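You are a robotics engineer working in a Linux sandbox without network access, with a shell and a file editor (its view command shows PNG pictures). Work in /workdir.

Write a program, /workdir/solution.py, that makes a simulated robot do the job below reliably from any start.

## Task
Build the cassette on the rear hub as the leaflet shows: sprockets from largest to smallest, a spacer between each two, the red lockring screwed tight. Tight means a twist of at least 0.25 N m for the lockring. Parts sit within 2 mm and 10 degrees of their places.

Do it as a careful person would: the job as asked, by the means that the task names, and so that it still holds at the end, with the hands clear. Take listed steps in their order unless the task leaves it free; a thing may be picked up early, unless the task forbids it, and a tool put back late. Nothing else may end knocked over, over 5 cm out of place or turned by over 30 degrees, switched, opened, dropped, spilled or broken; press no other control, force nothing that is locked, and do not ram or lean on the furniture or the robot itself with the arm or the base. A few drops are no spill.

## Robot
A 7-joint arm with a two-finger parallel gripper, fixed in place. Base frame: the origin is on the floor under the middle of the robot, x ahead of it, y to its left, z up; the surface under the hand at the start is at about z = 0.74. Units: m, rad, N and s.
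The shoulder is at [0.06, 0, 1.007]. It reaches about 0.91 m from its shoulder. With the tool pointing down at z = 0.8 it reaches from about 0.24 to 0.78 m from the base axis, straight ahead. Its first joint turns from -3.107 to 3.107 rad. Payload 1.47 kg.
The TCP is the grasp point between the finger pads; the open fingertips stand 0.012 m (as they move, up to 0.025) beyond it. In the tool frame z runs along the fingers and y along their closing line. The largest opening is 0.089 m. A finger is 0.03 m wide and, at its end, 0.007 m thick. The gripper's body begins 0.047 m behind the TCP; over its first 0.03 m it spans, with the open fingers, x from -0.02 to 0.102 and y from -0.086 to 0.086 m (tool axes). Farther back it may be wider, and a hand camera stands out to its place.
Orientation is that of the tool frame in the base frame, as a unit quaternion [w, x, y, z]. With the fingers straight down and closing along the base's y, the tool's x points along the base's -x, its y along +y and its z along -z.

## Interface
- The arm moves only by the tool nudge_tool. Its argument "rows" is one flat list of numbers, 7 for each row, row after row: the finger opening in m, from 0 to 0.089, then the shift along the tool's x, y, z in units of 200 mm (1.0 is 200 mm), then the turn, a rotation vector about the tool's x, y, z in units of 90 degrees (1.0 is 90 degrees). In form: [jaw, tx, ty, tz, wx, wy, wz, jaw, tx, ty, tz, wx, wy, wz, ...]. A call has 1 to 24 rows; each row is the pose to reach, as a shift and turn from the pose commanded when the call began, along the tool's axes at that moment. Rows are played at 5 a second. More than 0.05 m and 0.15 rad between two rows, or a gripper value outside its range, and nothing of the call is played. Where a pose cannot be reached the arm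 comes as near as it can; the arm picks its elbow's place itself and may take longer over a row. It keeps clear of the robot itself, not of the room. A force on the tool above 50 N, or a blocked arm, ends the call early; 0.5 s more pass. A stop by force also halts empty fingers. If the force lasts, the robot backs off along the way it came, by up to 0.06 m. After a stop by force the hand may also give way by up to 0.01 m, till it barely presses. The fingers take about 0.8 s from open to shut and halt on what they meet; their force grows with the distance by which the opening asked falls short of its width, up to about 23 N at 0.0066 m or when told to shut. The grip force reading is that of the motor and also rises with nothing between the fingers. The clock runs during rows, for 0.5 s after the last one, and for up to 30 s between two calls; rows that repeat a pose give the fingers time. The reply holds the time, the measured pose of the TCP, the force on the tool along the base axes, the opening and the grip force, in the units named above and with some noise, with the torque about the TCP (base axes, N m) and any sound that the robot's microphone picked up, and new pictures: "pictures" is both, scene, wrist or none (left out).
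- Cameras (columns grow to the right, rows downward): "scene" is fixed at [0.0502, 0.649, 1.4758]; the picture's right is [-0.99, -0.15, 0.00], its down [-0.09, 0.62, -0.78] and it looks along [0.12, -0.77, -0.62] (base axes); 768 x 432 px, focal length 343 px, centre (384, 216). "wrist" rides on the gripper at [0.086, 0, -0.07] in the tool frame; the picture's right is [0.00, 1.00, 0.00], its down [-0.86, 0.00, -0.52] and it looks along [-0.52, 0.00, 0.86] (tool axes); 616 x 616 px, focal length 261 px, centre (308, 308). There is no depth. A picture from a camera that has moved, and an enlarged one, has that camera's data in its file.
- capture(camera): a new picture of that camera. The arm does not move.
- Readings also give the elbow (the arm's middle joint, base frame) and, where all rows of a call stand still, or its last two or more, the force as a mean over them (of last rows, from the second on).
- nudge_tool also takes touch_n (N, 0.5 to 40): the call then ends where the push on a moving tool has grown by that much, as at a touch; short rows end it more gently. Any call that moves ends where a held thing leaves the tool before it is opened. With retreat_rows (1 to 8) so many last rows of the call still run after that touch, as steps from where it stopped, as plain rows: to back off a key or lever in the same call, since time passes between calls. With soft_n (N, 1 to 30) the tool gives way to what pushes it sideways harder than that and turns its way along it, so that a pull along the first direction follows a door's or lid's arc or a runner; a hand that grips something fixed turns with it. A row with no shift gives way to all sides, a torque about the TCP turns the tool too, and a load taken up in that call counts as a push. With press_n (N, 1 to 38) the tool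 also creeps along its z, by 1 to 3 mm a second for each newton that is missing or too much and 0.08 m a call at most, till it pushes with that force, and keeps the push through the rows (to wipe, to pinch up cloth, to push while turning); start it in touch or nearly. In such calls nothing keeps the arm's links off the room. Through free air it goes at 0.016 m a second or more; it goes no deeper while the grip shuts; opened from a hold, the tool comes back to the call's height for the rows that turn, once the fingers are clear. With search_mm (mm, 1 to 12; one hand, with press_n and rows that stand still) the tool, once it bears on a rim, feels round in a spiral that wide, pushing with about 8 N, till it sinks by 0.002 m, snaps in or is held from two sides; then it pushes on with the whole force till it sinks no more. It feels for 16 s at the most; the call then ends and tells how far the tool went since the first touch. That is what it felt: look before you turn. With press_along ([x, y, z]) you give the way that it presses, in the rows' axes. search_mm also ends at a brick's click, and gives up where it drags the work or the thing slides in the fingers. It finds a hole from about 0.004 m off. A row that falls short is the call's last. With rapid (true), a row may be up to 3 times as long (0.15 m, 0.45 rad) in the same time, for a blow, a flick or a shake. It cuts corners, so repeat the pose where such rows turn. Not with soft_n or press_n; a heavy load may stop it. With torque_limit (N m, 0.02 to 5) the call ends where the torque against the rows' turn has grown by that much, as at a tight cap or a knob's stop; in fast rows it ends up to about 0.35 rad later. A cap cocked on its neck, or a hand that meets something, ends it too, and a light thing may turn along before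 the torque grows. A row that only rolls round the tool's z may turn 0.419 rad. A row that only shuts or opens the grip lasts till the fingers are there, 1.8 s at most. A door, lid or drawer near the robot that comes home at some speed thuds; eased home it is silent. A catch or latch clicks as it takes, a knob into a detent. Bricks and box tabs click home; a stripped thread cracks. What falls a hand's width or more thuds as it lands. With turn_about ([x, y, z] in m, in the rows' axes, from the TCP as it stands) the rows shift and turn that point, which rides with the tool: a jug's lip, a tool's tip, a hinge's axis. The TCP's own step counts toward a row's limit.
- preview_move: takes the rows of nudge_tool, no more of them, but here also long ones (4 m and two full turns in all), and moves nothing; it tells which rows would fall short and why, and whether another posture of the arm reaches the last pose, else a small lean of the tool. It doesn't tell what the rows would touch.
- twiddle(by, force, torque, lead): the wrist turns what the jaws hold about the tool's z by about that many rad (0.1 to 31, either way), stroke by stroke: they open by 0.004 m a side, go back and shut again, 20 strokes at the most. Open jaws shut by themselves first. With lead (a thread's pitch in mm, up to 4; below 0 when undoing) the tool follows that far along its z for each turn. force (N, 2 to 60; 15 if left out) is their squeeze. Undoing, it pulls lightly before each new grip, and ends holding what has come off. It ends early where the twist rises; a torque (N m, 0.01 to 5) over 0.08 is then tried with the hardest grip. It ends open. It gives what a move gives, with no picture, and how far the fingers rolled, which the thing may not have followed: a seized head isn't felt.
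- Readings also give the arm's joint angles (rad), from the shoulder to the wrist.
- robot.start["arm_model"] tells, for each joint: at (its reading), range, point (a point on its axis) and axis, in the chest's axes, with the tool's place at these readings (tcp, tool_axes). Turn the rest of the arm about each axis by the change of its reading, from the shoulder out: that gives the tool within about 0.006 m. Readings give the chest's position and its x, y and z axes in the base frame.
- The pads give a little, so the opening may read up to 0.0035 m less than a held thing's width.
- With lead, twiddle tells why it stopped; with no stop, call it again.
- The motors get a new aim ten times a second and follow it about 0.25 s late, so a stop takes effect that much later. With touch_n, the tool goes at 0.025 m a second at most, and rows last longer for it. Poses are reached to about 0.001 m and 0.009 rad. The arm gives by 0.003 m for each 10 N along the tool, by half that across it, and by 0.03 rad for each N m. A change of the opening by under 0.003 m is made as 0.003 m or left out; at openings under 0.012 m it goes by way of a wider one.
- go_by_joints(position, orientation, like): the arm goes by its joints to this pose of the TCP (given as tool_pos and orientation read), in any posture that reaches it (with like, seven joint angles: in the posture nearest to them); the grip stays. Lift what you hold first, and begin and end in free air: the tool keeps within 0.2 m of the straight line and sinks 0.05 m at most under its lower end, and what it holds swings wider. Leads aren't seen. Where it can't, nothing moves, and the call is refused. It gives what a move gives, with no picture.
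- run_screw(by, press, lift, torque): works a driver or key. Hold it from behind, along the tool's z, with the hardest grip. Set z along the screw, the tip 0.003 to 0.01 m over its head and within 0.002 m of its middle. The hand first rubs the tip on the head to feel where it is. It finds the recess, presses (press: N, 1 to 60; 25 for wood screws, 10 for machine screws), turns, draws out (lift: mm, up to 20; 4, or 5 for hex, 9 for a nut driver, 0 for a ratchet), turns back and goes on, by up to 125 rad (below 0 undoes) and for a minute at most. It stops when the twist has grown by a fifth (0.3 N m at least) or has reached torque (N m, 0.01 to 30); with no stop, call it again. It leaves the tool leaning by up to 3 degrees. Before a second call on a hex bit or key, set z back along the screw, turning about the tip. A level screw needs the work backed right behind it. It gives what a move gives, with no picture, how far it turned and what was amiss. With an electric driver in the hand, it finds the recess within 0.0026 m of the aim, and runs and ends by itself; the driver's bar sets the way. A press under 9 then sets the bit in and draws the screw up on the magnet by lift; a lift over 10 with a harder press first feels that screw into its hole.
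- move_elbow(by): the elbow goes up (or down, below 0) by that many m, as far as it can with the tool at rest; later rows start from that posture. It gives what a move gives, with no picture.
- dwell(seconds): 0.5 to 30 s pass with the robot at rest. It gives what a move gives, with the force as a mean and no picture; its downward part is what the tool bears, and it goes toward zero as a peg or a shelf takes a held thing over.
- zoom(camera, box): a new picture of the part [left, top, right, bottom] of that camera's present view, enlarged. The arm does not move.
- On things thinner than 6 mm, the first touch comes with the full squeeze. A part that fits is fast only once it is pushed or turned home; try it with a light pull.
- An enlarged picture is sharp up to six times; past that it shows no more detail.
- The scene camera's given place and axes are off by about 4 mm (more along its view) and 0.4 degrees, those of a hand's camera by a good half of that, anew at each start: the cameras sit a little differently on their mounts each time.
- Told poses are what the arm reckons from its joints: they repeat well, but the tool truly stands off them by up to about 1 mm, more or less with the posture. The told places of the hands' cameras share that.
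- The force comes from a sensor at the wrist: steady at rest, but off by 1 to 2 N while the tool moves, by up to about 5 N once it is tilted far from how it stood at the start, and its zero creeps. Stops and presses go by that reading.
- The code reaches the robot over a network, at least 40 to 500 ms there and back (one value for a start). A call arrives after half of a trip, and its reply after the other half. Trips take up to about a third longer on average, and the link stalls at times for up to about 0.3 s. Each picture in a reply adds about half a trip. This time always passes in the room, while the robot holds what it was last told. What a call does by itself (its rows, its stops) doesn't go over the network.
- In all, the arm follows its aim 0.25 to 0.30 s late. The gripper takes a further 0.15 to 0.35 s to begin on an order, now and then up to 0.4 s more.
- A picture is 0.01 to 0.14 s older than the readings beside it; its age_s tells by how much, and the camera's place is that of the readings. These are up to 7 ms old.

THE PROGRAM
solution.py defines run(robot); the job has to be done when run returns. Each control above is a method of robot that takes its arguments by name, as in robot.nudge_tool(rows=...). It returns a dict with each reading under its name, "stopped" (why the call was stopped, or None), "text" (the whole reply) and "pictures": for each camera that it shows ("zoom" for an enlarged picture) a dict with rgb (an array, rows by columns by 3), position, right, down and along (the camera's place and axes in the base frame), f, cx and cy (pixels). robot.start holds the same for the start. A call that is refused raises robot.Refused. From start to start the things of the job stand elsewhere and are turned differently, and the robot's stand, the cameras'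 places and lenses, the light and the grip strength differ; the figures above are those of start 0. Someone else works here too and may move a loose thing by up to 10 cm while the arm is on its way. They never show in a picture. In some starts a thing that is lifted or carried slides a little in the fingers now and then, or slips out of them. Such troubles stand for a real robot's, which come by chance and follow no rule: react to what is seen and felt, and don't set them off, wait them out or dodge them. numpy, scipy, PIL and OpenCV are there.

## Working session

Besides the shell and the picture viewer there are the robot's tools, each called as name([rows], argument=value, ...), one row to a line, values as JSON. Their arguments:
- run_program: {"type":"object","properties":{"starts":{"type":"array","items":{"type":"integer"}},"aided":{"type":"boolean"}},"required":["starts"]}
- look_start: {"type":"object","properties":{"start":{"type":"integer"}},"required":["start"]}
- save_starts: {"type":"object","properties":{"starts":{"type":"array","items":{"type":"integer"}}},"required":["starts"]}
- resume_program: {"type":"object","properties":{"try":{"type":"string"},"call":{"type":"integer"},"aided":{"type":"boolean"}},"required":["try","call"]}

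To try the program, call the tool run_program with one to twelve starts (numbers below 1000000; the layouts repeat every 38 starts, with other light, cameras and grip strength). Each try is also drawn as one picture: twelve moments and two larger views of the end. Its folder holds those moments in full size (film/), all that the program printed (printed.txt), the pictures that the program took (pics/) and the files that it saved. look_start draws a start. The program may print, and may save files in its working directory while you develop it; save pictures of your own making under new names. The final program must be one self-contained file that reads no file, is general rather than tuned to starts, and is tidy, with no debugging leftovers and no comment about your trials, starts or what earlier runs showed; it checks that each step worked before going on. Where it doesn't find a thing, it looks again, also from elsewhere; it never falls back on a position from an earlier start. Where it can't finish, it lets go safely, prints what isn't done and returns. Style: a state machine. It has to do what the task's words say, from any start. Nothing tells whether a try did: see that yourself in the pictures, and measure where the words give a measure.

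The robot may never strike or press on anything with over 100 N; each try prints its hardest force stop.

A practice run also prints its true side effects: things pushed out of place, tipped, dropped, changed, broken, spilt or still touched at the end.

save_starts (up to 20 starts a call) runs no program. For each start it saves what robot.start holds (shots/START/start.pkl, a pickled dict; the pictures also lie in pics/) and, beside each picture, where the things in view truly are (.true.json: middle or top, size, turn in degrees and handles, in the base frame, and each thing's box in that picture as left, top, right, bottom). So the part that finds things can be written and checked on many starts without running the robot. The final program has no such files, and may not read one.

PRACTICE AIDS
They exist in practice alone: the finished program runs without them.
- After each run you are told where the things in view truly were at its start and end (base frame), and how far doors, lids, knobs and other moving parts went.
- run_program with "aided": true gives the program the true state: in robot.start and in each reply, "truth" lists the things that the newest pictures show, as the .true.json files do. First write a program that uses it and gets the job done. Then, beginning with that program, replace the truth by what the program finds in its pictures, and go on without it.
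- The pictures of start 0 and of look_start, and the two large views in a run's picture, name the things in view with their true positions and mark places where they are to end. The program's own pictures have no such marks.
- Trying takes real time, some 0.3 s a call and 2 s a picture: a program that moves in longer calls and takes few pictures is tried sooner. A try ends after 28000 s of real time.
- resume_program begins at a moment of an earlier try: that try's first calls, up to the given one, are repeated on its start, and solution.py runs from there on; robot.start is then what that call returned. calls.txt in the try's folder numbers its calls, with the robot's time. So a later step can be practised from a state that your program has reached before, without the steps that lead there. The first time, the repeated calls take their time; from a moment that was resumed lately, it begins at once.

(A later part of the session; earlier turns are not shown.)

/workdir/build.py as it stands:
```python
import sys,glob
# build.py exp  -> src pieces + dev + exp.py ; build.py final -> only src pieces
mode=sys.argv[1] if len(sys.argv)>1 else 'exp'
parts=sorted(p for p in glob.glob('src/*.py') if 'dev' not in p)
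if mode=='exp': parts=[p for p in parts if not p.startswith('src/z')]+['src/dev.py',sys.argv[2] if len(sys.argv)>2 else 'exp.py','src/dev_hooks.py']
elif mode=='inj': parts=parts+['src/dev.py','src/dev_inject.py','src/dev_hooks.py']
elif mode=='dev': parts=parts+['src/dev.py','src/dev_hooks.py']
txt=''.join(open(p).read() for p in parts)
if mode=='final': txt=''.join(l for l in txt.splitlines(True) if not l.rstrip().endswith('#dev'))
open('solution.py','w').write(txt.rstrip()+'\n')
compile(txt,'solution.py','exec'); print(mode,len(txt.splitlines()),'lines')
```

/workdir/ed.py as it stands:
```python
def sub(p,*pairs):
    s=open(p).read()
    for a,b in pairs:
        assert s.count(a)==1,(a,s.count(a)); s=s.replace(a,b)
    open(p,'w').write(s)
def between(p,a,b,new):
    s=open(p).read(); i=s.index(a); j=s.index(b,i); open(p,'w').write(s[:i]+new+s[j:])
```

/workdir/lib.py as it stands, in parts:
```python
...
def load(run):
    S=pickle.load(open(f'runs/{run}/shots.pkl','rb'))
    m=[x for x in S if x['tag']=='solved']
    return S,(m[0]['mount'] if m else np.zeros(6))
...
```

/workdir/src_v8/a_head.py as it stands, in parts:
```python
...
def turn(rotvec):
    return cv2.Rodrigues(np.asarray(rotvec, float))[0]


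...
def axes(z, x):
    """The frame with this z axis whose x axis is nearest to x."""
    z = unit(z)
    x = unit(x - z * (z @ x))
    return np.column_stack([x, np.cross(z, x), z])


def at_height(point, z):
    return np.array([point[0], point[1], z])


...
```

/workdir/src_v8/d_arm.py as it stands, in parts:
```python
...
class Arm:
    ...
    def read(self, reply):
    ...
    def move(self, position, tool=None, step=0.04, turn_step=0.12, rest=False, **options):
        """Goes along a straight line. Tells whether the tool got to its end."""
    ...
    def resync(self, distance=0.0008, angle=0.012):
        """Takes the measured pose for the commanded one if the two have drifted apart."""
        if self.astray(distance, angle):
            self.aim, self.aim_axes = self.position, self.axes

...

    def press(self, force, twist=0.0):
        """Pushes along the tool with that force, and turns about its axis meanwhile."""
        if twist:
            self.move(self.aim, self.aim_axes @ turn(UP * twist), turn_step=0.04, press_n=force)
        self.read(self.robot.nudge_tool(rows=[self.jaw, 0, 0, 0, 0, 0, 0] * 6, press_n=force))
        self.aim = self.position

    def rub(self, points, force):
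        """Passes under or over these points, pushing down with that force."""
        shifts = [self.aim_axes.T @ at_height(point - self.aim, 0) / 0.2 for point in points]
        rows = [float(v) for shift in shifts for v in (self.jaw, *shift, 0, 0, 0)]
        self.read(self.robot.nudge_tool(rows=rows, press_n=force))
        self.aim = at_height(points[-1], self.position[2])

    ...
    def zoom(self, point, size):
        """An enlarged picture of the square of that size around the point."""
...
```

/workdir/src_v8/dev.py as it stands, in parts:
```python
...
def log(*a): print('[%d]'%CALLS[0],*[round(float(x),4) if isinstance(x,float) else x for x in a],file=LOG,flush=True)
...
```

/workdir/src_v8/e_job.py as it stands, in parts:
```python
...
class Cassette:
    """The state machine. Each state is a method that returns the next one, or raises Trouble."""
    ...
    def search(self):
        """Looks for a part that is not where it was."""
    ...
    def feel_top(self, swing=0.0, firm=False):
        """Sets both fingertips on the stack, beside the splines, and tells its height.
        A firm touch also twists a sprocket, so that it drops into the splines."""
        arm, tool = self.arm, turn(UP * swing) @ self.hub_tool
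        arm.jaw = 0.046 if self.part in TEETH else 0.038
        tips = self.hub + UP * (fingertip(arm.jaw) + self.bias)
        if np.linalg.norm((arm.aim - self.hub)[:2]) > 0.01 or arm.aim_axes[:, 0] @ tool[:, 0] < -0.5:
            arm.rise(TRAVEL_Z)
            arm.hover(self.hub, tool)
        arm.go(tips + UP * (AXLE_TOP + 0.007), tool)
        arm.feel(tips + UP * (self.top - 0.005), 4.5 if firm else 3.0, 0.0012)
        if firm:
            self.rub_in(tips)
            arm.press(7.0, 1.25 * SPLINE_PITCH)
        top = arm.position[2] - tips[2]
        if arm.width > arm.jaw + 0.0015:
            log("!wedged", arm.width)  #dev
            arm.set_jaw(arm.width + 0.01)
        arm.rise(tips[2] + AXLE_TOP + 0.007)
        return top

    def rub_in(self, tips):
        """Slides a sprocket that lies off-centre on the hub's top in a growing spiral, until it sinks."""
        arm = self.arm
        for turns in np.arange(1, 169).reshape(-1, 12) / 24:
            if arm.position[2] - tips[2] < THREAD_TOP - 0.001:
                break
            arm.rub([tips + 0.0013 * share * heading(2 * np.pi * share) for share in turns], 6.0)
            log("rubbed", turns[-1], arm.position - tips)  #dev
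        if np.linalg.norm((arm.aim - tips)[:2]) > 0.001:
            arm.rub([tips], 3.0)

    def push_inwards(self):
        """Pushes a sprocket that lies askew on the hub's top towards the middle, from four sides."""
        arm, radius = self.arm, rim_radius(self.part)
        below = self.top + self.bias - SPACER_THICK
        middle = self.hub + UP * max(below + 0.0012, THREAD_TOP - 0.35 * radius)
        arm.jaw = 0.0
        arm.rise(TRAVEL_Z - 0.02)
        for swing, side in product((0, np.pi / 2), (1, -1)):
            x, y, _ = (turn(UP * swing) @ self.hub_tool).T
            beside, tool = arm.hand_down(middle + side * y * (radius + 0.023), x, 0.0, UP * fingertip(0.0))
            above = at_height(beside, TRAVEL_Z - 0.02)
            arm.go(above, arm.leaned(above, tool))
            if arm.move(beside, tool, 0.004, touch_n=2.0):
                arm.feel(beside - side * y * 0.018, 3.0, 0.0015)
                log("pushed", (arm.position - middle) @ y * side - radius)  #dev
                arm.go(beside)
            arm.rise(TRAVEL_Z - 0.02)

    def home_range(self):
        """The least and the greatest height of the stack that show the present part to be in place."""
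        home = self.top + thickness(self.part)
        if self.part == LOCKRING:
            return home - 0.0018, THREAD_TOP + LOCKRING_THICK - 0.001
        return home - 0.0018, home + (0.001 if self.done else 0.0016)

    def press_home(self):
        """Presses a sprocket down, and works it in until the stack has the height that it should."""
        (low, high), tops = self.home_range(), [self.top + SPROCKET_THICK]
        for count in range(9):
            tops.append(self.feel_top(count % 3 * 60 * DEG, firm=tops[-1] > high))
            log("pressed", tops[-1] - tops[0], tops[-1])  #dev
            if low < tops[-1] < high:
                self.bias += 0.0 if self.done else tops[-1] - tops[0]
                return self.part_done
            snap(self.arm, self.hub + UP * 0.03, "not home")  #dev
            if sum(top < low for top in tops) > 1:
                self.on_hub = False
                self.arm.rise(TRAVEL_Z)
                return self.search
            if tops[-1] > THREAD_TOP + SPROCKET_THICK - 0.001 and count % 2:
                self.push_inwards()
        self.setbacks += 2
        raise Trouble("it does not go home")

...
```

```bash
cd /workdir; cat > exp.py <<'E'
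def T(robot):
    return [(t['centre'],t['yaw'],t['tilt']) for t in robot.capture(camera='wrist').get('truth',[]) if 'twenty-f' in t['name']]
def run(robot):
    s=robot.start; log(s['stopped'],s['tool_pos'],s['wrist_force'],s['gripper_width'],s['orientation'],s['joint angles'])
    start=pickle.load(open('/workdir/shots/13/start.pkl','rb')); start.update({k:v for k,v in robot.start.items() if k!='pictures'}); robot.start=start
    arm=Arm(robot); arm.jaw=.046; log(T(robot))
    v=arm.zoom(arm.position+arm.axes[:,2]*.023,.13); cv2.imwrite('before.png',v.picture['rgb'][...,::-1])
    for k in range(7):
        arm.move(arm.aim,arm.aim_axes@turn(UP*.16),turn_step=.04,press_n=7.); arm.aim=arm.position
        log(k,arm.position,arm.force,arm.torque,arm.width,arm.joints[6],arm.reply['stopped'],T(robot))
    v=arm.zoom(arm.position+arm.axes[:,2]*.023,.13); cv2.imwrite('after.png',v.picture['rgb'][...,::-1])
E
python3 build.py exp
```

```text
exp 1649 lines
```

resume_program(try="061_start165", call=124, aided=true)

```text
start 165: the program ran to its end; ended at 305 s after 17 calls; force stops 0; side effects: cs cog24 is still touched; picture: runs/065_start165/film.png
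truly, at the start (base frame, m): twenty-eight tooth sprocket middle [0.555, 0.014, 0.806], turned -119.0 degrees; sprocket spacer middle [0.556, -0.312, 0.759], turned -66.0 degrees; twenty-four tooth sprocket middle [0.616, 0.124, 0.798], turned -119.0 degrees; sprocket spacer middle [0.586, -0.381, 0.759], turned -66.0 degrees; twenty-one tooth sprocket middle [0.572, 0.148, 0.793], turned -119.0 degrees; sprocket spacer middle [0.616, -0.449, 0.759], turned -66.0 degrees; eighteen tooth sprocket middle [0.512, 0.038, 0.787], turned -119.0 degrees; sprocket spacer middle [0.625, -0.281, 0.759], turned -66.0 degrees; sixteen tooth sprocket middle [0.47, 0.061, 0.783], turned -119.0 degrees; sprocket spacer middle [0.655, -0.35, 0.759], turned -66.0 degrees; fourteen tooth sprocket middle [0.53, 0.171, 0.779], turned -119.0 degrees; lockring middle [0.686, -0.419, 0.761], turned -66.0 degrees
truly, at the end (base frame, m): twenty-eight tooth sprocket middle [0.61, -0.1, 0.859], turned 152.0 degrees; sprocket spacer middle [0.556, -0.312, 0.759], turned -66.0 degrees; twenty-four tooth sprocket middle [0.61, -0.1, 0.864], turned 147.0 degrees; sprocket spacer middle [0.586, -0.381, 0.759], turned -66.0 degrees; twenty-one tooth sprocket middle [0.572, 0.148, 0.793], turned -119.0 degrees; eighteen tooth sprocket middle [0.511, 0.038, 0.787], turned -119.0 degrees; sprocket spacer middle [0.625, -0.281, 0.759], turned -66.0 degrees; sixteen tooth sprocket middle [0.469, 0.062, 0.783], turned -119.0 degrees; sprocket spacer middle [0.655, -0.35, 0.759], turned -66.0 degrees; fourteen tooth sprocket middle [0.53, 0.171, 0.779], turned -119.0 degrees; lockring middle [0.686, -0.419, 0.761], turned -66.0 degrees; sprocket rack middle [0.542, 0.09, 0.751], turned -119.0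 degrees; leaflet middle [0.891, -0.106, 0.873], turned -103.0 degrees; spacer board middle [0.621, -0.365, 0.748], turned -66.0 degrees
```

```bash
cd /workdir && d=$(ls -d runs/065*); cut -c1-260 $d/log.txt; python3 -c "
import cv2,numpy as np
cv2.imwrite('v/a.png',np.hstack([cv2.resize(cv2.imread('$d/'+n+'.png'),(500,500)) for n in ('before','after')]))"
```

```text
[0] stopped in row 21: the force on the tool changed by as much as was asked; the commanded pose now lies on the row's line, as far along as the tool got [0.6092, -0.1003, 0.8899] [-0.2, 0.5, 0.6] 0.0459 [0.001, 0.997, 0.079, 0.0] [-0.279, 0.368, 0.113, 1.791,
[1] [([0.61, -0.1, 0.864], 148.0, 0)]
[4] 0 [ 0.6104 -0.1009  0.8896] [-0.6 -0.2  6.5] [-0.1   0.1   0.08] 0.0459 -0.154 None [([0.61, -0.1, 0.864], 147.0, 0)]
[6] 1 [ 0.6106 -0.1015  0.8896] [-1.5  0.1  8.2] [-0.11  0.17  0.07] 0.0465 -0.007 None [([0.61, -0.1, 0.864], 147.0, 0)]
[8] 2 [ 0.6104 -0.1014  0.8895] [-0.6 -0.7  7.5] [-0.08  0.23  0.09] 0.0465 0.154 None [([0.61, -0.1, 0.864], 147.0, 0)]
[10] 3 [ 0.611  -0.1017  0.8896] [ 0.2 -0.4  7.3] [-0.11  0.16  0.1 ] 0.0465 0.304 None [([0.61, -0.1, 0.864], 147.0, 0)]
[12] 4 [ 0.6108 -0.1016  0.8895] [ 0.3 -1.   7. ] [-0.11  0.12  0.11] 0.0465 0.463 None [([0.61, -0.1, 0.864], 147.0, 0)]
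[14] 5 [ 0.6106 -0.1019  0.8895] [-0.1 -1.2  7.6] [-0.06  0.12  0.11] 0.0465 0.611 None [([0.61, -0.1, 0.864], 147.0, 0)]
[16] 6 [ 0.6104 -0.1026  0.8896] [ 0.7 -1.1  6.9] [-0.15  0.2   0.11] 0.0465 0.757 None [([0.61, -0.1, 0.864], 147.0, 0)]
```

View /workdir/v/a.png

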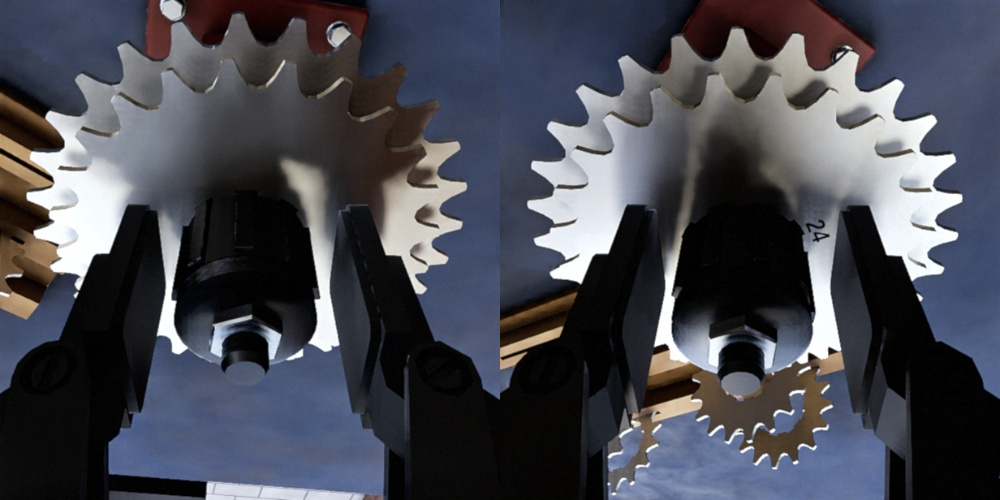

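```bash
cd /workdir && python3 - <<'E'
import glob,re,ast
rows=[]
for f in sorted(glob.glob('runs/0[4-6]*/trace.txt')):
    if int(f[5:8])<47: continue
    L=open(f).read().splitlines()
    P=lambda l: ast.literal_eval(re.search(r'-> \S+ (\[.*?\])',l).group(1))
    for i,l in enumerate(L):
        if "'press_n': 7.0" in l and '(22,' in l and i+1<len(L) and "'press_n': 7.0" in L[i+1]:
            h=lambda l:(P(l)[2]-.0232-.8521)*1e3
            rows.append((round(h(L[i-1]),1),round(h(l),1),round(h(L[i+1]),1),f[5:17],'rub' if '6.0}' in L[i-1] or "'press_n': 3.0" in L[i-1] else '', l.split(' J ')[1].strip()[:40]))
print(len(rows))
print('; '.join('%.1f>%.1f>%.1f%s%s'%(r[0],r[1],r[2],r[4] and 'r',r[5]) for r in sorted(rows)))
E
diff <(sed -n '/def pick_lying/,/def feel_top/p' src_v5/e_job.py) <(sed -n '/def pick_lying/,/def feel_top/p' src/e_job.py)
```

```text
18
8.6>8.5>8.5; 14.0>13.9>14.0; 19.0>18.6>18.6; 19.1>19.0>19.0; 24.8>24.3>24.2r; 25.0>25.0>25.0; 29.8>29.8>29.8; 29.9>29.7>29.7; 29.9>29.8>29.8; 30.2>29.8>29.8; 35.1>35.3>35.2r; 35.7>35.4>35.3r; 35.7>35.7>35.7r; 35.8>36.0>35.9; 36.2>12.8>12.8r; 36.9>7.8>7.7; 36.9>7.8>7.8; 40.8>19.2>19.2r
5c5
<         (away, ready, (pinch, tool)), _ = self.choose_grip(self.rim_grips(width), opening)
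---
>         (away, ready, (pinch, _)), _ = self.choose_grip(self.rim_grips(width), opening)
```

```bash
cd /workdir && python3 - <<'E'
from ed import *
between('src/d_arm.py','    def press(self','    def rub(','''    def press(self, force, twist):
        """Pushes down with that force, and turns a little about the tool's axis meanwhile."""
        shares = (np.arange(1, 8) / 4).clip(0, 1)
        rows = [float(v) for share in shares for v in (self.jaw, 0, 0, 0, 0, 0, share * twist / (np.pi / 2))]
        self.read(self.robot.nudge_tool(rows=rows, press_n=force))
        self.aim, self.aim_axes = at_height(self.aim, self.position[2]), self.aim_axes @ turn(UP * twist)
        self.resync(0.004, 0.03)

''')
sub('src/e_job.py',('''            arm.press(7.0, 1.25 * SPLINE_PITCH)
''','''            self.twist_in(tips)
'''),
('''        A firm touch also twists a sprocket, so that it drops into the splines."""''','''        A firm touch also works a sprocket into the splines."""'''),
('''    def push_inwards(self):''','''    def twist_in(self, tips):
        """Presses on a sprocket until it is home. Only while it lies on the splines' ends is it turned."""
        arm = self.arm
        for _ in range(7):
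            top = arm.position[2] - tips[2]
            log("twist", top, arm.force, arm.reply["stopped"] and arm.reply["stopped"][:60])  #dev
            if top < self.home_range()[1]:
                break
            arm.press(7.0, 0.2 * SPLINE_PITCH if top > SPLINE_TOP - 0.001 else 0.0)

    def push_inwards(self):'''))
E
cat > src/dev_inject.py <<'E'

# injected misalignment of the splines
RNG=np.random.default_rng()
_lu=Cassette.line_up
def line_up(self,liking):
    _lu(self,liking)
    if self.part in TEETH:
        a=RNG.choice([-1,1])*RNG.uniform(6,20); self.frame=turn(UP*a*DEG)@self.frame; log('!MISALIGN',self.part,a)
Cassette.line_up=line_up
E
python3 build.py inj
```

```text
inj 1668 lines
```

run_program(starts=[165,162,170])

```text
start 165: the program ran to its end; ended at 1160 s after 479 calls; force stops 0; side effects: none; picture: runs/066_start165/film.png
truly, at the start (base frame, m): twenty-eight tooth sprocket middle [0.555, 0.014, 0.806], turned -119.0 degrees; sprocket spacer middle [0.556, -0.312, 0.759], turned -66.0 degrees; twenty-four tooth sprocket middle [0.616, 0.124, 0.798], turned -119.0 degrees; sprocket spacer middle [0.586, -0.381, 0.759], turned -66.0 degrees; twenty-one tooth sprocket middle [0.572, 0.148, 0.793], turned -119.0 degrees; sprocket spacer middle [0.616, -0.449, 0.759], turned -66.0 degrees; eighteen tooth sprocket middle [0.512, 0.038, 0.787], turned -119.0 degrees; sprocket spacer middle [0.625, -0.281, 0.759], turned -66.0 degrees; sixteen tooth sprocket middle [0.47, 0.061, 0.783], turned -119.0 degrees; sprocket spacer middle [0.655, -0.35, 0.759], turned -66.0 degrees; fourteen tooth sprocket middle [0.53, 0.171, 0.779], turned -119.0 degrees; lockring middle [0.686, -0.419, 0.761], turned -66.0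 degrees
truly, at the end (base frame, m): twenty-eight tooth sprocket middle [0.61, -0.1, 0.859], turned 151.0 degrees; twenty-four tooth sprocket middle [0.61, -0.1, 0.864], turned 108.0 degrees; twenty-one tooth sprocket middle [0.61, -0.1, 0.87], turned 108.0 degrees; eighteen tooth sprocket middle [0.61, -0.1, 0.875], turned 148.0 degrees; sixteen tooth sprocket middle [0.61, -0.1, 0.881], turned 107.0 degrees; fourteen tooth sprocket middle [0.61, -0.1, 0.886], turned 150.0 degrees; lockring middle [0.61, -0.1, 0.892], turned -22.0 degrees; sprocket rack middle [0.542, 0.09, 0.751], turned -119.0 degrees; leaflet middle [0.891, -0.106, 0.873], turned -103.0 degrees; spacer board middle [0.621, -0.365, 0.748], turned -66.0 degrees
The cassette is built and its lockring is tight.

start 162: the program ran to its end; ended at 1437 s after 559 calls; force stops 0; side effects: none; picture: runs/066_start162/film.png
truly, at the start (base frame, m): twenty-eight tooth sprocket middle [0.732, 0.069, 0.806], turned -92.0 degrees; sprocket spacer middle [0.6, -0.226, 0.759], turned -111.0 degrees; twenty-four tooth sprocket middle [0.735, 0.194, 0.798], turned -92.0 degrees; sprocket spacer middle [0.574, -0.296, 0.759], turned -111.0 degrees; twenty-one tooth sprocket middle [0.685, 0.195, 0.793], turned -92.0 degrees; sprocket spacer middle [0.547, -0.366, 0.759], turned -111.0 degrees; eighteen tooth sprocket middle [0.683, 0.07, 0.787], turned -92.0 degrees; sprocket spacer middle [0.671, -0.253, 0.759], turned -111.0 degrees; sixteen tooth sprocket middle [0.635, 0.071, 0.783], turned -91.0 degrees; sprocket spacer middle [0.645, -0.323, 0.759], turned -111.0 degrees; fourteen tooth sprocket middle [0.637, 0.196, 0.779], turned -91.0 degrees; lockring middle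 [0.619, -0.393, 0.761], turned -111.0 degrees
truly, at the end (base frame, m): twenty-eight tooth sprocket middle [0.61, -0.1, 0.859], turned 152.0 degrees; twenty-four tooth sprocket middle [0.61, -0.1, 0.864], turned 148.0 degrees; twenty-one tooth sprocket middle [0.61, -0.1, 0.87], turned 150.0 degrees; eighteen tooth sprocket middle [0.61, -0.1, 0.875], turned 108.0 degrees; sixteen tooth sprocket middle [0.61, -0.1, 0.881], turned 107.0 degrees; fourteen tooth sprocket middle [0.61, -0.1, 0.886], turned 111.0 degrees; lockring middle [0.61, -0.1, 0.892], turned -8.0 degrees; spacer board middle [0.609, -0.31, 0.748], turned -111.0 degrees; sprocket rack middle [0.685, 0.13, 0.751], turned -91.0 degrees; leaflet middle [0.928, 0.0, 0.873], turned -91.0 degrees
21-tooth sprocket: it slipped out of the fingers
spacer: it has shifted in the fingers
spacer: it has shifted in the fingers
The cassette is built and its lockring is tight.

start 170: the program ran to its end; ended at 1137 s after 480 calls; force stops 0; side effects: none; picture: runs/066_start170/film.png
truly, at the start (base frame, m): twenty-eight tooth sprocket middle [0.677, 0.137, 0.806], turned -92.0 degrees; sprocket spacer middle [0.606, -0.228, 0.759], turned -90.0 degrees; twenty-four tooth sprocket middle [0.68, 0.262, 0.798], turned -92.0 degrees; sprocket spacer middle [0.607, -0.303, 0.759], turned -90.0 degrees; twenty-one tooth sprocket middle [0.631, 0.263, 0.793], turned -92.0 degrees; sprocket spacer middle [0.607, -0.378, 0.759], turned -90.0 degrees; eighteen tooth sprocket middle [0.628, 0.138, 0.787], turned -92.0 degrees; sprocket spacer middle [0.682, -0.227, 0.759], turned -90.0 degrees; sixteen tooth sprocket middle [0.58, 0.139, 0.783], turned -91.0 degrees; sprocket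 spacer middle [0.683, -0.302, 0.759], turned -90.0 degrees; fourteen tooth sprocket middle [0.583, 0.264, 0.779], turned -91.0 degrees; lockring middle [0.683, -0.377, 0.761], turned -90.0 degrees
truly, at the end (base frame, m): twenty-eight tooth sprocket middle [0.61, -0.05, 0.859], turned 150.0 degrees; twenty-four tooth sprocket middle [0.61, -0.05, 0.864], turned 108.0 degrees; twenty-one tooth sprocket middle [0.61, -0.05, 0.87], turned 148.0 degrees; eighteen tooth sprocket middle [0.61, -0.05, 0.875], turned 148.0 degrees; sixteen tooth sprocket middle [0.61, -0.05, 0.881], turned 149.0 degrees; fourteen tooth sprocket middle [0.61, -0.05, 0.886], turned 149.0 degrees; lockring middle [0.61, -0.05, 0.892], turned 1.0 degrees; leaflet middle [0.855, -0.162, 0.873], turned -83.0 degrees; sprocket rack middle [0.632, 0.198, 0.751], turned -91.0 degrees; spacer board middle [0.645, -0.303, 0.748], turned -90.0 degrees
16-tooth sprocket: it slipped out of the fingers
The cassette is built and its lockring is tight.
```

```bash
cd /workdir && for s in 165 162 170; do echo == $s; grep -E '^\[[0-9]+\] (!MIS|TROUBLE|twist |pressed|rubbed|pushed|!wedged)' runs/066_start$s/log.txt | awk '{ if($2=="!MISALIGN") printf "\n%s(%d):",$3,$4; else if($2=="twist") printf " t%.1f",$3*1000; else if($2=="pressed") printf " P%.1f",$3*1000; else if($2=="TROUBLE") printf " [%s %s %s %s %s]",$3,$4,$5,$6,$7; else printf " %s",substr($2,1,3)}'; echo; done
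```

```text
== 165

28(16): P29.6 t37.3 t37.2 t19.9 t8.6 P0.8 P-0.2
24(-14): P23.5 t36.7 t36.4 t36.3 t24.1 t13.2 P-0.0 P-0.1
21(-12): P18.0 t36.7 t36.6 t36.6 t22.8 t18.8 P0.2 P0.3
18(12): P12.6 t36.6 t35.8 t24.1 P0.1 P0.2
16(-15): P7.3 t36.8 t36.6 t36.4 t29.7 P0.3 P-0.1
14(6): P1.9 t36.7 t34.7 P-0.1 P3.5
== 162

28(16): P29.0 t36.9 t36.6 t24.8 t8.1 P0.3 P0.0
24(13): P23.5 t36.4 t28.6 t13.1 P-0.1 P0.1 [pick_standing it slipped out of]
21(-7): P0.3 [fit_flat it has shifted in] P0.4 P0.1 P0.3
18(-14): P12.6 t36.6 t36.5 t36.4 t36.2 t24.1 P0.1 [fit_flat it has shifted in] P0.1 P-0.2 P0.0
16(-15): P7.0 t36.7 t36.7 t36.6 t29.4 P-0.0 P-0.1
14(-10): P1.9 t36.4 t36.0 t36.1 t35.8 P1.0 P3.5
== 170

28(8): P0.2 P0.1
24(-19): P23.3 t36.6 t36.3 t35.6 t14.0 P0.8 P0.1
21(19): P18.3 t36.7 t36.3 t27.3 t18.7 P0.1 P0.2
18(15): P12.7 t36.6 t36.1 t24.2 P0.2 P0.1 [pick_standing it slipped out of]
16(8): P0.4 P-0.1
14(-6): P0.2 P3.3
```

```bash
cd /workdir && python3 - <<'E'
from ed import *
sub('src/e_job.py',('''        """Presses a sprocket down, and works it in until the stack has the height that it should."""''',
'''        """Works a sprocket in until a light touch finds the stack at the height that it should have."""'''),
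('''            tops.append(self.feel_top(count % 3 * 60 * DEG, firm=tops[-1] > high))
''','''            firm = tops[-1] > high
            tops.append(self.feel_top(count % 3 * 60 * DEG, firm))
'''),
('''            if low < tops[-1] < high:
''','''            if low < tops[-1] < high and not firm:
'''),
('np.arange(1, 169).reshape(-1, 12) / 24','np.arange(1, 169).reshape(-1, 6) / 24'))
E
sed -n '/def press_home/,/def check_ring/p' src/e_job.py; python3 build.py final; cp solution.py final_067.py; rm -rf src_v9; cp -r src src_v9
```

```text
    def press_home(self):
        """Works a sprocket in until a light touch finds the stack at the height that it should have."""
        (low, high), tops = self.home_range(), [self.top + SPROCKET_THICK]
        for count in range(9):
            firm = tops[-1] > high
            tops.append(self.feel_top(count % 3 * 60 * DEG, firm))
            log("pressed", tops[-1] - tops[0], tops[-1])  #dev
            if low < tops[-1] < high and not firm:
                self.bias += 0.0 if self.done else tops[-1] - tops[0]
                return self.part_done
            snap(self.arm, self.hub + UP * 0.03, "not home")  #dev
            if sum(top < low for top in tops) > 1:
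                self.on_hub = False
                self.arm.rise(TRAVEL_Z)
                return self.search
            if tops[-1] > THREAD_TOP + SPROCKET_THICK - 0.001 and count % 2:
                self.push_inwards()
        self.setbacks += 2
        raise Trouble("it does not go home")

    def check_ring(self):
final 1572 lines
```

run_program(starts=[174,175,176,177,178,179,180,181,182,183,184,185])

```text
start 174: the program ran to its end; ended at 1138 s after 487 calls; force stops 0; side effects: none; picture: runs/067_start174/film.png
truly, at the start (base frame, m): twenty-eight tooth sprocket middle [0.487, -0.457, 0.806], turned -108.0 degrees; sprocket spacer middle [0.149, -0.561, 0.759], turned -103.0 degrees; twenty-four tooth sprocket middle [0.524, -0.338, 0.798], turned -108.0 degrees; sprocket spacer middle [0.133, -0.635, 0.759], turned -103.0 degrees; twenty-one tooth sprocket middle [0.477, -0.323, 0.793], turned -108.0 degrees; eighteen tooth sprocket middle [0.44, -0.442, 0.787], turned -108.0 degrees; sprocket spacer middle [0.224, -0.578, 0.759], turned -103.0 degrees; sixteen tooth sprocket middle [0.394, -0.428, 0.783], turned -107.0 degrees; sprocket spacer middle [0.207, -0.652, 0.759], turned -103.0 degrees; fourteen tooth sprocket middle [0.431, -0.309, 0.779], turned -107.0 degrees; lockring middle [0.19, -0.725, 0.761], turned -103.0 degrees; sprocket rack middle [0.46, -0.386, 0.751], turned -107.0 degrees
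truly, at the end (base frame, m): twenty-eight tooth sprocket middle [0.361, -0.573, 0.859], turned 105.0 degrees; twenty-four tooth sprocket middle [0.36, -0.573, 0.864], turned 105.0 degrees; twenty-one tooth sprocket middle [0.361, -0.573, 0.87], turned 106.0 degrees; eighteen tooth sprocket middle [0.361, -0.573, 0.875], turned 104.0 degrees; sixteen tooth sprocket middle [0.36, -0.573, 0.881], turned 104.0 degrees; fourteen tooth sprocket middle [0.36, -0.573, 0.886], turned 103.0 degrees; lockring middle [0.361, -0.573, 0.892], turned -65.0 degrees; leaflet middle [0.56, -0.76, 0.873], turned -145.0 degrees; spacer board middle [0.17, -0.643, 0.748], turned -103.0 degrees; sprocket rack middle [0.46, -0.386, 0.751], turned -107.0 degrees
spacer: it has shifted in the fingers
The cassette is built and its lockring is tight.

start 175: the program ran to its end; ended at 1277 s after 492 calls; force stops 0; side effects: none; picture: runs/067_start175/film.png
truly, at the start (base frame, m): twenty-eight tooth sprocket middle [0.611, 0.376, 0.806], turned -55.0 degrees; sprocket spacer middle [0.55, 0.046, 0.759], turned -95.0 degrees; twenty-four tooth sprocket middle [0.538, 0.478, 0.798], turned -55.0 degrees; sprocket spacer middle [0.544, -0.029, 0.759], turned -95.0 degrees; twenty-one tooth sprocket middle [0.498, 0.449, 0.793], turned -55.0 degrees; sprocket spacer middle [0.538, -0.104, 0.759], turned -95.0 degrees; eighteen tooth sprocket middle [0.571, 0.347, 0.787], turned -55.0 degrees; sprocket spacer middle [0.626, 0.039, 0.759], turned -95.0 degrees; sixteen tooth sprocket middle [0.532, 0.319, 0.783], turned -54.0 degrees; sprocket spacer middle [0.62, -0.035, 0.759], turned -95.0 degrees; fourteen tooth sprocket middle [0.459, 0.421, 0.779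], turned -54.0 degrees; lockring middle [0.614, -0.11, 0.761], turned -95.0 degrees
truly, at the end (base frame, m): twenty-eight tooth sprocket middle [0.61, 0.2, 0.859], turned 150.0 degrees; twenty-four tooth sprocket middle [0.61, 0.2, 0.864], turned 151.0 degrees; twenty-one tooth sprocket middle [0.61, 0.2, 0.87], turned 150.0 degrees; eighteen tooth sprocket middle [0.61, 0.2, 0.875], turned 150.0 degrees; sixteen tooth sprocket middle [0.61, 0.2, 0.881], turned 149.0 degrees; fourteen tooth sprocket middle [0.61, 0.2, 0.886], turned 148.0 degrees; lockring middle [0.61, 0.2, 0.892], turned 11.0 degrees; sprocket rack middle [0.537, 0.397, 0.751], turned -54.0 degrees; spacer board middle [0.582, -0.032, 0.748], turned -95.0 degrees; leaflet middle [0.901, 0.277, 0.873], turned -92.0 degrees
spacer: it has shifted in the fingers
The cassette is built and its lockring is tight.

start 176: the program ran to its end; ended at 1512 s after 633 calls; force stops 0; side effects: none; picture: runs/067_start176/film.png
truly, at the start (base frame, m): twenty-eight tooth sprocket middle [0.59, -0.035, 0.806], turned -114.0 degrees; sprocket spacer middle [0.572, -0.211, 0.759], turned -122.0 degrees; twenty-four tooth sprocket middle [0.641, 0.079, 0.798], turned -114.0 degrees; sprocket spacer middle [0.533, -0.275, 0.759], turned -122.0 degrees; twenty-one tooth sprocket middle [0.595, 0.099, 0.793], turned -114.0 degrees; sprocket spacer middle [0.493, -0.338, 0.759], turned -122.0 degrees; eighteen tooth sprocket middle [0.546, -0.015, 0.787], turned -114.0 degrees; sprocket spacer middle [0.637, -0.251, 0.759], turned -122.0 degrees; sixteen tooth sprocket middle [0.501, 0.004, 0.783], turned -114.0 degrees; sprocket spacer middle [0.597, -0.315, 0.759],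 turned -122.0 degrees; fourteen tooth sprocket middle [0.551, 0.119, 0.779], turned -114.0 degrees; lockring middle [0.558, -0.379, 0.761], turned -122.0 degrees
truly, at the end (base frame, m): twenty-eight tooth sprocket middle [0.66, -0.1, 0.859], turned 150.0 degrees; twenty-four tooth sprocket middle [0.66, -0.1, 0.864], turned 149.0 degrees; twenty-one tooth sprocket middle [0.66, -0.1, 0.87], turned 149.0 degrees; eighteen tooth sprocket middle [0.66, -0.1, 0.875], turned 148.0 degrees; sixteen tooth sprocket middle [0.66, -0.1, 0.881], turned 149.0 degrees; fourteen tooth sprocket middle [0.66, -0.1, 0.886], turned 148.0 degrees; lockring middle [0.66, -0.1, 0.892], turned -16.0 degrees; sprocket rack middle [0.568, 0.04, 0.751], turned -114.0 degrees; leaflet middle [0.937, -0.083, 0.873], turned -89.0 degrees; spacer board middle [0.565, -0.295, 0.748], turned -122.0 degrees
spacer: it has shifted in the fingers
spacer: it has shifted in the fingers
spacer: it has shifted in the fingers
spacer: it has shifted in the fingers
spacer: it has shifted in the fingers
lockring: it has shifted in the fingers
The cassette is built and its lockring is tight.

start 177: the program ran to its end; ended at 1163 s after 450 calls; force stops 0; side effects: none; picture: runs/067_start177/film.png
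truly, at the start (base frame, m): twenty-eight tooth sprocket middle [0.758, 0.112, 0.806], turned -110.0 degrees; sprocket spacer middle [0.595, -0.162, 0.759], turned -122.0 degrees; twenty-four tooth sprocket middle [0.801, 0.229, 0.798], turned -110.0 degrees; sprocket spacer middle [0.555, -0.225, 0.759], turned -122.0 degrees; twenty-one tooth sprocket middle [0.754, 0.246, 0.793], turned -110.0 degrees; sprocket spacer middle [0.515, -0.289, 0.759], turned -122.0 degrees; eighteen tooth sprocket middle [0.712, 0.128, 0.787], turned -110.0 degrees; sprocket spacer middle [0.659, -0.203, 0.759], turned -122.0 degrees; sixteen tooth sprocket middle [0.667, 0.144, 0.783], turned -110.0 degrees; sprocket spacer middle [0.619, -0.266, 0.759], turned -122.0 degrees; fourteen tooth sprocket middle [0.709, 0.262, 0.779], turned -110.0 degrees; lockring middle [0.579, -0.329, 0.761], turned -122.0 degrees
truly, at the end (base frame, m): twenty-eight tooth sprocket middle [0.66, -0.05, 0.859], turned 149.0 degrees; twenty-four tooth sprocket middle [0.66, -0.05, 0.864], turned 150.0 degrees; twenty-one tooth sprocket middle [0.66, -0.05, 0.87], turned 150.0 degrees; eighteen tooth sprocket middle [0.66, -0.05, 0.875], turned 149.0 degrees; sixteen tooth sprocket middle [0.66, -0.05, 0.881], turned 149.0 degrees; fourteen tooth sprocket middle [0.66, -0.05, 0.886], turned 147.0 degrees; lockring middle [0.66, -0.05, 0.892], turned -7.0 degrees; spacer board middle [0.587, -0.246, 0.748], turned -122.0 degrees; sprocket rack middle [0.733, 0.184, 0.751], turned -110.0 degrees; leaflet middle [0.968, -0.134, 0.873], turned -95.0 degrees
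The cassette is built and its lockring is tight.

start 178: the program ran to its end; ended at 1360 s after 510 calls; force stops 0; side effects: none; picture: runs/067_start178/film.png
truly, at the start (base frame, m): twenty-eight tooth sprocket middle [0.554, 0.007, 0.806], turned -108.0 degrees; sprocket spacer middle [0.552, -0.325, 0.759], turned -93.0 degrees; twenty-four tooth sprocket middle [0.592, 0.126, 0.798], turned -108.0 degrees; sprocket spacer middle [0.549, -0.4, 0.759], turned -93.0 degrees; twenty-one tooth sprocket middle [0.544, 0.141, 0.793], turned -108.0 degrees; sprocket spacer middle [0.545, -0.475, 0.759], turned -93.0 degrees; eighteen tooth sprocket middle [0.507, 0.022, 0.787], turned -108.0 degrees; sprocket spacer middle [0.628, -0.329, 0.759], turned -93.0 degrees; sixteen tooth sprocket middle [0.461, 0.036, 0.783], turned -107.0 degrees; sprocket spacer middle [0.624, -0.404, 0.759], turned -93.0 degrees; fourteen tooth sprocket middle [0.498, 0.155, 0.779], turned -107.0 degrees; lockring middle [0.621, -0.479, 0.761], turned -93.0 degrees
truly, at the end (base frame, m): twenty-eight tooth sprocket middle [0.61, -0.15, 0.859], turned 149.0 degrees; twenty-four tooth sprocket middle [0.61, -0.15, 0.864], turned 150.0 degrees; twenty-one tooth sprocket middle [0.61, -0.15, 0.87], turned 150.0 degrees; eighteen tooth sprocket middle [0.61, -0.15, 0.875], turned 150.0 degrees; sixteen tooth sprocket middle [0.61, -0.15, 0.881], turned 149.0 degrees; fourteen tooth sprocket middle [0.61, -0.15, 0.886], turned 149.0 degrees; lockring middle [0.61, -0.15, 0.892], turned -23.0 degrees; leaflet middle [0.836, -0.237, 0.873], turned -90.0 degrees; sprocket rack middle [0.525, 0.079, 0.751], turned -107.0 degrees; spacer board middle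 [0.587, -0.402, 0.748], turned -93.0 degrees
spacer: it has shifted in the fingers
The cassette is built and its lockring is tight.

start 179: the program ran to its end; ended at 1421 s after 531 calls; force stops 0; side effects: none; picture: runs/067_start179/film.png
truly, at the start (base frame, m): twenty-eight tooth sprocket middle [0.716, 0.065, 0.806], turned -99.0 degrees; sprocket spacer middle [0.564, -0.214, 0.759], turned -83.0 degrees; twenty-four tooth sprocket middle [0.735, 0.189, 0.798], turned -99.0 degrees; sprocket spacer middle [0.573, -0.288, 0.759], turned -83.0 degrees; twenty-one tooth sprocket middle [0.686, 0.196, 0.793], turned -99.0 degrees; sprocket spacer middle [0.581, -0.363, 0.759], turned -83.0 degrees; eighteen tooth sprocket middle [0.668, 0.073, 0.787], turned -99.0 degrees; sprocket spacer middle [0.64, -0.205, 0.759], turned -83.0 degrees; sixteen tooth sprocket middle [0.62, 0.08, 0.783], turned -99.0 degrees; sprocket spacer middle [0.648, -0.279, 0.759], turned -83.0 degrees; fourteen tooth sprocket middle [0.639, 0.203, 0.779], turned -99.0 degrees; lockring middle [0.657, -0.354, 0.761], turned -83.0 degrees
truly, at the end (base frame, m): twenty-eight tooth sprocket middle [0.61, -0.05, 0.859], turned 152.0 degrees; twenty-four tooth sprocket middle [0.61, -0.05, 0.864], turned 150.0 degrees; twenty-one tooth sprocket middle [0.61, -0.05, 0.87], turned 150.0 degrees; eighteen tooth sprocket middle [0.61, -0.05, 0.875], turned 150.0 degrees; sixteen tooth sprocket middle [0.61, -0.05, 0.881], turned 149.0 degrees; fourteen tooth sprocket middle [0.61, -0.05, 0.886], turned 148.0 degrees; lockring middle [0.61, -0.05, 0.892], turned -16.0 degrees; sprocket rack middle [0.678, 0.132, 0.751], turned -99.0 degrees; spacer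 board middle [0.611, -0.284, 0.748], turned -83.0 degrees; leaflet middle [0.903, 0.026, 0.873], turned -91.0 degrees
spacer: it has shifted in the fingers
spacer: it has shifted in the fingers
The cassette is built and its lockring is tight.

start 180: the program ran to its end; ended at 1044 s after 458 calls; force stops 0; side effects: none; picture: runs/067_start180/film.png
truly, at the start (base frame, m): twenty-eight tooth sprocket middle [0.646, 0.194, 0.806], turned -105.0 degrees; sprocket spacer middle [0.582, -0.163, 0.759], turned -104.0 degrees; twenty-four tooth sprocket middle [0.678, 0.315, 0.798], turned -105.0 degrees; sprocket spacer middle [0.563, -0.235, 0.759], turned -104.0 degrees; twenty-one tooth sprocket middle [0.629, 0.327, 0.793], turned -105.0 degrees; sprocket spacer middle [0.545, -0.308, 0.759], turned -104.0 degrees; eighteen tooth sprocket middle [0.599, 0.206, 0.787], turned -105.0 degrees; sprocket spacer middle [0.655, -0.181, 0.759], turned -104.0 degrees; sixteen tooth sprocket middle [0.552, 0.218, 0.783], turned -104.0 degrees; sprocket spacer middle [0.637, -0.254, 0.759], turned -104.0 degrees; fourteen tooth sprocket middle [0.583, 0.339, 0.779], turned -104.0 degrees; lockring middle [0.619, -0.327, 0.761], turned -104.0 degrees
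truly, at the end (base frame, m): twenty-eight tooth sprocket middle [0.66, 0.0, 0.859], turned 150.0 degrees; twenty-four tooth sprocket middle [0.66, 0.0, 0.864], turned 149.0 degrees; twenty-one tooth sprocket middle [0.66, 0.0, 0.87], turned 149.0 degrees; eighteen tooth sprocket middle [0.66, 0.0, 0.875], turned 148.0 degrees; sixteen tooth sprocket middle [0.66, 0.0, 0.881], turned 150.0 degrees; fourteen tooth sprocket middle [0.66, 0.0, 0.886], turned 146.0 degrees; lockring middle [0.66, 0.0, 0.892], turned 7.0 degrees; leaflet middle [0.928, -0.006, 0.873], turned -88.0 degrees; spacer board middle [0.601, -0.245, 0.748], turned -104.0 degrees; sprocket rack middle [0.615, 0.264, 0.751], turned -105.0 degrees
The cassette is built and its lockring is tight.

start 181: the program ran to its end; ended at 1241 s after 539 calls; force stops 0; side effects: none; picture: runs/067_start181/film.png
truly, at the start (base frame, m): twenty-eight tooth sprocket middle [0.584, 0.023, 0.806], turned -80.0 degrees; sprocket spacer middle [0.53, -0.348, 0.759], turned -65.0 degrees; twenty-four tooth sprocket middle [0.561, 0.146, 0.798], turned -80.0 degrees; sprocket spacer middle [0.562, -0.416, 0.759], turned -65.0 degrees; twenty-one tooth sprocket middle [0.512, 0.136, 0.793], turned -80.0 degrees; sprocket spacer middle [0.594, -0.484, 0.759], turned -65.0 degrees; eighteen tooth sprocket middle [0.536, 0.014, 0.787], turned -80.0 degrees; sprocket spacer middle [0.598, -0.315, 0.759], turned -65.0 degrees; sixteen tooth sprocket middle [0.488, 0.005, 0.783], turned -79.0 degrees; sprocket spacer middle [0.631, -0.383, 0.759], turned -65.0 degrees; fourteen tooth sprocket middle [0.465, 0.128, 0.779], turned -79.0 degrees; lockring middle [0.663, -0.451, 0.761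], turned -65.0 degrees
truly, at the end (base frame, m): twenty-eight tooth sprocket middle [0.66, -0.15, 0.859], turned 150.0 degrees; twenty-four tooth sprocket middle [0.66, -0.15, 0.864], turned 150.0 degrees; twenty-one tooth sprocket middle [0.66, -0.15, 0.87], turned 150.0 degrees; eighteen tooth sprocket middle [0.66, -0.15, 0.875], turned 150.0 degrees; sixteen tooth sprocket middle [0.66, -0.15, 0.881], turned 150.0 degrees; fourteen tooth sprocket middle [0.66, -0.15, 0.886], turned 147.0 degrees; lockring middle [0.66, -0.15, 0.892], turned -23.0 degrees; leaflet middle [0.941, -0.145, 0.873], turned -88.0 degrees; sprocket rack middle [0.526, 0.073, 0.751], turned -79.0 degrees; spacer board middle [0.596, -0.399, 0.748], turned -65.0 degrees
spacer: it has shifted in the fingers
lockring: it has shifted in the fingers
The cassette is built and its lockring is tight.

start 182: the program ran to its end; ended at 1238 s after 480 calls; force stops 1, the hardest at 50 N; side effects: none; picture: runs/067_start182/film.png
truly, at the start (base frame, m): twenty-eight tooth sprocket middle [0.565, 0.08, 0.806], turned -118.0 degrees; sprocket spacer middle [0.482, -0.083, 0.759], turned -64.0 degrees; twenty-four tooth sprocket middle [0.623, 0.191, 0.798], turned -118.0 degrees; sprocket spacer middle [0.515, -0.15, 0.759], turned -64.0 degrees; twenty-one tooth sprocket middle [0.579, 0.214, 0.793], turned -118.0 degrees; sprocket spacer middle [0.548, -0.218, 0.759], turned -64.0 degrees; eighteen tooth sprocket middle [0.521, 0.103, 0.787], turned -118.0 degrees; sprocket spacer middle [0.55, -0.05, 0.759], turned -64.0 degrees; sixteen tooth sprocket middle [0.479, 0.126, 0.783], turned -118.0 degrees; sprocket spacer middle [0.583, -0.117,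 0.759], turned -64.0 degrees; fourteen tooth sprocket middle [0.537, 0.236, 0.779], turned -118.0 degrees; lockring middle [0.616, -0.184, 0.761], turned -64.0 degrees
truly, at the end (base frame, m): twenty-eight tooth sprocket middle [0.66, 0.0, 0.859], turned 149.0 degrees; twenty-four tooth sprocket middle [0.66, 0.0, 0.864], turned 150.0 degrees; twenty-one tooth sprocket middle [0.66, 0.0, 0.87], turned 150.0 degrees; eighteen tooth sprocket middle [0.66, 0.0, 0.875], turned 150.0 degrees; sprocket spacer middle [0.576, -0.135, 0.755], turned 102.0 degrees; sixteen tooth sprocket middle [0.66, 0.0, 0.881], turned 150.0 degrees; fourteen tooth sprocket middle [0.537, 0.236, 0.779], turned -118.0 degrees; lockring middle [0.625, -0.175, 0.761], turned -52.0 degrees; spacer board middle [0.56, -0.122, 0.748], turned -62.0 degrees; leaflet middle [0.863, -0.105, 0.873], turned -90.0 degrees; sprocket rack middle [0.551, 0.155, 0.751], turned -118.0 degrees
spacer: it slipped out of the fingers
spacer: the hand met something
spacer: the fingers met something
spacer: the hand met something
spacer: the hand met something
spacer: the hand met something
spacer: the fingers met something
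spacer: the hand met something
spacer: the fingers met something
spacer: the fingers met something
spacer: the fingers did not close on it
spacer: it slipped out of the fingers
Not done: spacer, 14-tooth sprocket, lockring.

start 183: the program ran to its end; ended at 1092 s after 452 calls; force stops 0; side effects: none; picture: runs/067_start183/film.png
truly, at the start (base frame, m): twenty-eight tooth sprocket middle [0.515, -0.018, 0.806], turned -104.0 degrees; sprocket spacer middle [0.481, -0.277, 0.759], turned -85.0 degrees; twenty-four tooth sprocket middle [0.544, 0.104, 0.798], turned -104.0 degrees; sprocket spacer middle [0.488, -0.352, 0.759], turned -85.0 degrees; twenty-one tooth sprocket middle [0.496, 0.115, 0.793], turned -104.0 degrees; sprocket spacer middle [0.494, -0.427, 0.759], turned -85.0 degrees; eighteen tooth sprocket middle [0.467, -0.006, 0.787], turned -104.0 degrees; sprocket spacer middle [0.557, -0.271, 0.759], turned -85.0 degrees; sixteen tooth sprocket middle [0.42, 0.005, 0.783], turned -103.0 degrees; sprocket spacer middle [0.563, -0.345, 0.759], turned -85.0 degrees; fourteen tooth sprocket middle [0.449, 0.126, 0.779], turned -103.0 degrees; lockring middle [0.57, -0.42, 0.761], turned -85.0 degrees; sprocket rack middle [0.482, 0.052, 0.751], turned -103.0 degrees
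truly, at the end (base frame, m): twenty-eight tooth sprocket middle [0.61, -0.1, 0.859], turned 151.0 degrees; twenty-four tooth sprocket middle [0.61, -0.1, 0.864], turned 149.0 degrees; twenty-one tooth sprocket middle [0.61, -0.1, 0.87], turned 150.0 degrees; eighteen tooth sprocket middle [0.61, -0.099, 0.875], turned 149.0 degrees; sixteen tooth sprocket middle [0.61, -0.1, 0.881], turned 149.0 degrees; fourteen tooth sprocket middle [0.61, -0.1, 0.886], turned 151.0 degrees; lockring middle [0.61, -0.1, 0.892], turned 4.0 degrees; leaflet middle [0.842, -0.201, 0.873], turned -85.0 degrees; sprocket rack middle [0.482, 0.052, 0.751], turned -103.0 degrees; spacer board middle [0.526, -0.349, 0.748], turned -85.0 degrees
The cassette is built and its lockring is tight.

start 184: the program ran to its end; ended at 1111 s after 444 calls; force stops 0; side effects: none; picture: runs/067_start184/film.png
truly, at the start (base frame, m): twenty-eight tooth sprocket middle [0.672, 0.182, 0.806], turned -78.0 degrees; sprocket spacer middle [0.555, -0.15, 0.759], turned -85.0 degrees; twenty-four tooth sprocket middle [0.644, 0.304, 0.798], turned -78.0 degrees; sprocket spacer middle [0.562, -0.225, 0.759], turned -85.0 degrees; twenty-one tooth sprocket middle [0.596, 0.293, 0.793], turned -78.0 degrees; sprocket spacer middle [0.568, -0.3, 0.759], turned -85.0 degrees; eighteen tooth sprocket middle [0.624, 0.171, 0.787], turned -78.0 degrees; sprocket spacer middle [0.631, -0.144, 0.759], turned -85.0 degrees; sixteen tooth sprocket middle [0.577, 0.161, 0.783], turned -77.0 degrees; sprocket spacer middle [0.637, -0.219, 0.759], turned -85.0 degrees; fourteen tooth sprocket middle [0.549, 0.282, 0.779], turned -77.0 degrees; lockring middle [0.644, -0.293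, 0.761], turned -85.0 degrees
truly, at the end (base frame, m): twenty-eight tooth sprocket middle [0.66, 0.0, 0.859], turned 150.0 degrees; twenty-four tooth sprocket middle [0.66, 0.0, 0.864], turned 150.0 degrees; twenty-one tooth sprocket middle [0.66, 0.0, 0.87], turned 150.0 degrees; eighteen tooth sprocket middle [0.66, 0.0, 0.875], turned 150.0 degrees; sixteen tooth sprocket middle [0.66, 0.0, 0.881], turned 149.0 degrees; fourteen tooth sprocket middle [0.66, 0.0, 0.886], turned 148.0 degrees; lockring middle [0.66, 0.0, 0.892], turned 23.0 degrees; leaflet middle [0.942, -0.077, 0.873], turned -78.0 degrees; spacer board middle [0.6, -0.222, 0.748], turned -85.0 degrees; sprocket rack middle [0.614, 0.231, 0.751], turned -78.0 degrees
The cassette is built and its lockring is tight.

start 185: the program ran to its end; ended at 1039 s after 450 calls; force stops 0; side effects: none; picture: runs/067_start185/film.png
truly, at the start (base frame, m): twenty-eight tooth sprocket middle [0.606, 0.037, 0.806], turned -61.0 degrees; sprocket spacer middle [0.553, -0.305, 0.759], turned -104.0 degrees; twenty-four tooth sprocket middle [0.545, 0.146, 0.798], turned -61.0 degrees; sprocket spacer middle [0.534, -0.377, 0.759], turned -104.0 degrees; twenty-one tooth sprocket middle [0.502, 0.121, 0.793], turned -61.0 degrees; sprocket spacer middle [0.516, -0.45, 0.759], turned -104.0 degrees; eighteen tooth sprocket middle [0.564, 0.013, 0.787], turned -61.0 degrees; sprocket spacer middle [0.627, -0.324, 0.759], turned -104.0 degrees; sixteen tooth sprocket middle [0.521, -0.011, 0.783], turned -60.0 degrees; sprocket spacer middle [0.608, -0.396, 0.759], turned -104.0 degrees; fourteen tooth sprocket middle [0.46, 0.098, 0.779], turned -60.0 degrees;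 lockring middle [0.59, -0.469, 0.761], turned -104.0 degrees
truly, at the end (base frame, m): twenty-eight tooth sprocket middle [0.61, -0.15, 0.859], turned 150.0 degrees; twenty-four tooth sprocket middle [0.61, -0.149, 0.864], turned 150.0 degrees; twenty-one tooth sprocket middle [0.61, -0.15, 0.87], turned 150.0 degrees; eighteen tooth sprocket middle [0.61, -0.15, 0.875], turned 149.0 degrees; sixteen tooth sprocket middle [0.61, -0.15, 0.881], turned 150.0 degrees; fourteen tooth sprocket middle [0.61, -0.15, 0.886], turned 149.0 degrees; lockring middle [0.61, -0.15, 0.892], turned -40.0 degrees; leaflet middle [0.868, -0.092, 0.873], turned -77.0 degrees; sprocket rack middle [0.534, 0.065, 0.751], turned -60.0 degrees; spacer board middle [0.571, -0.387, 0.748], turned -104.0 degrees
The cassette is built and its lockring is tight.
```

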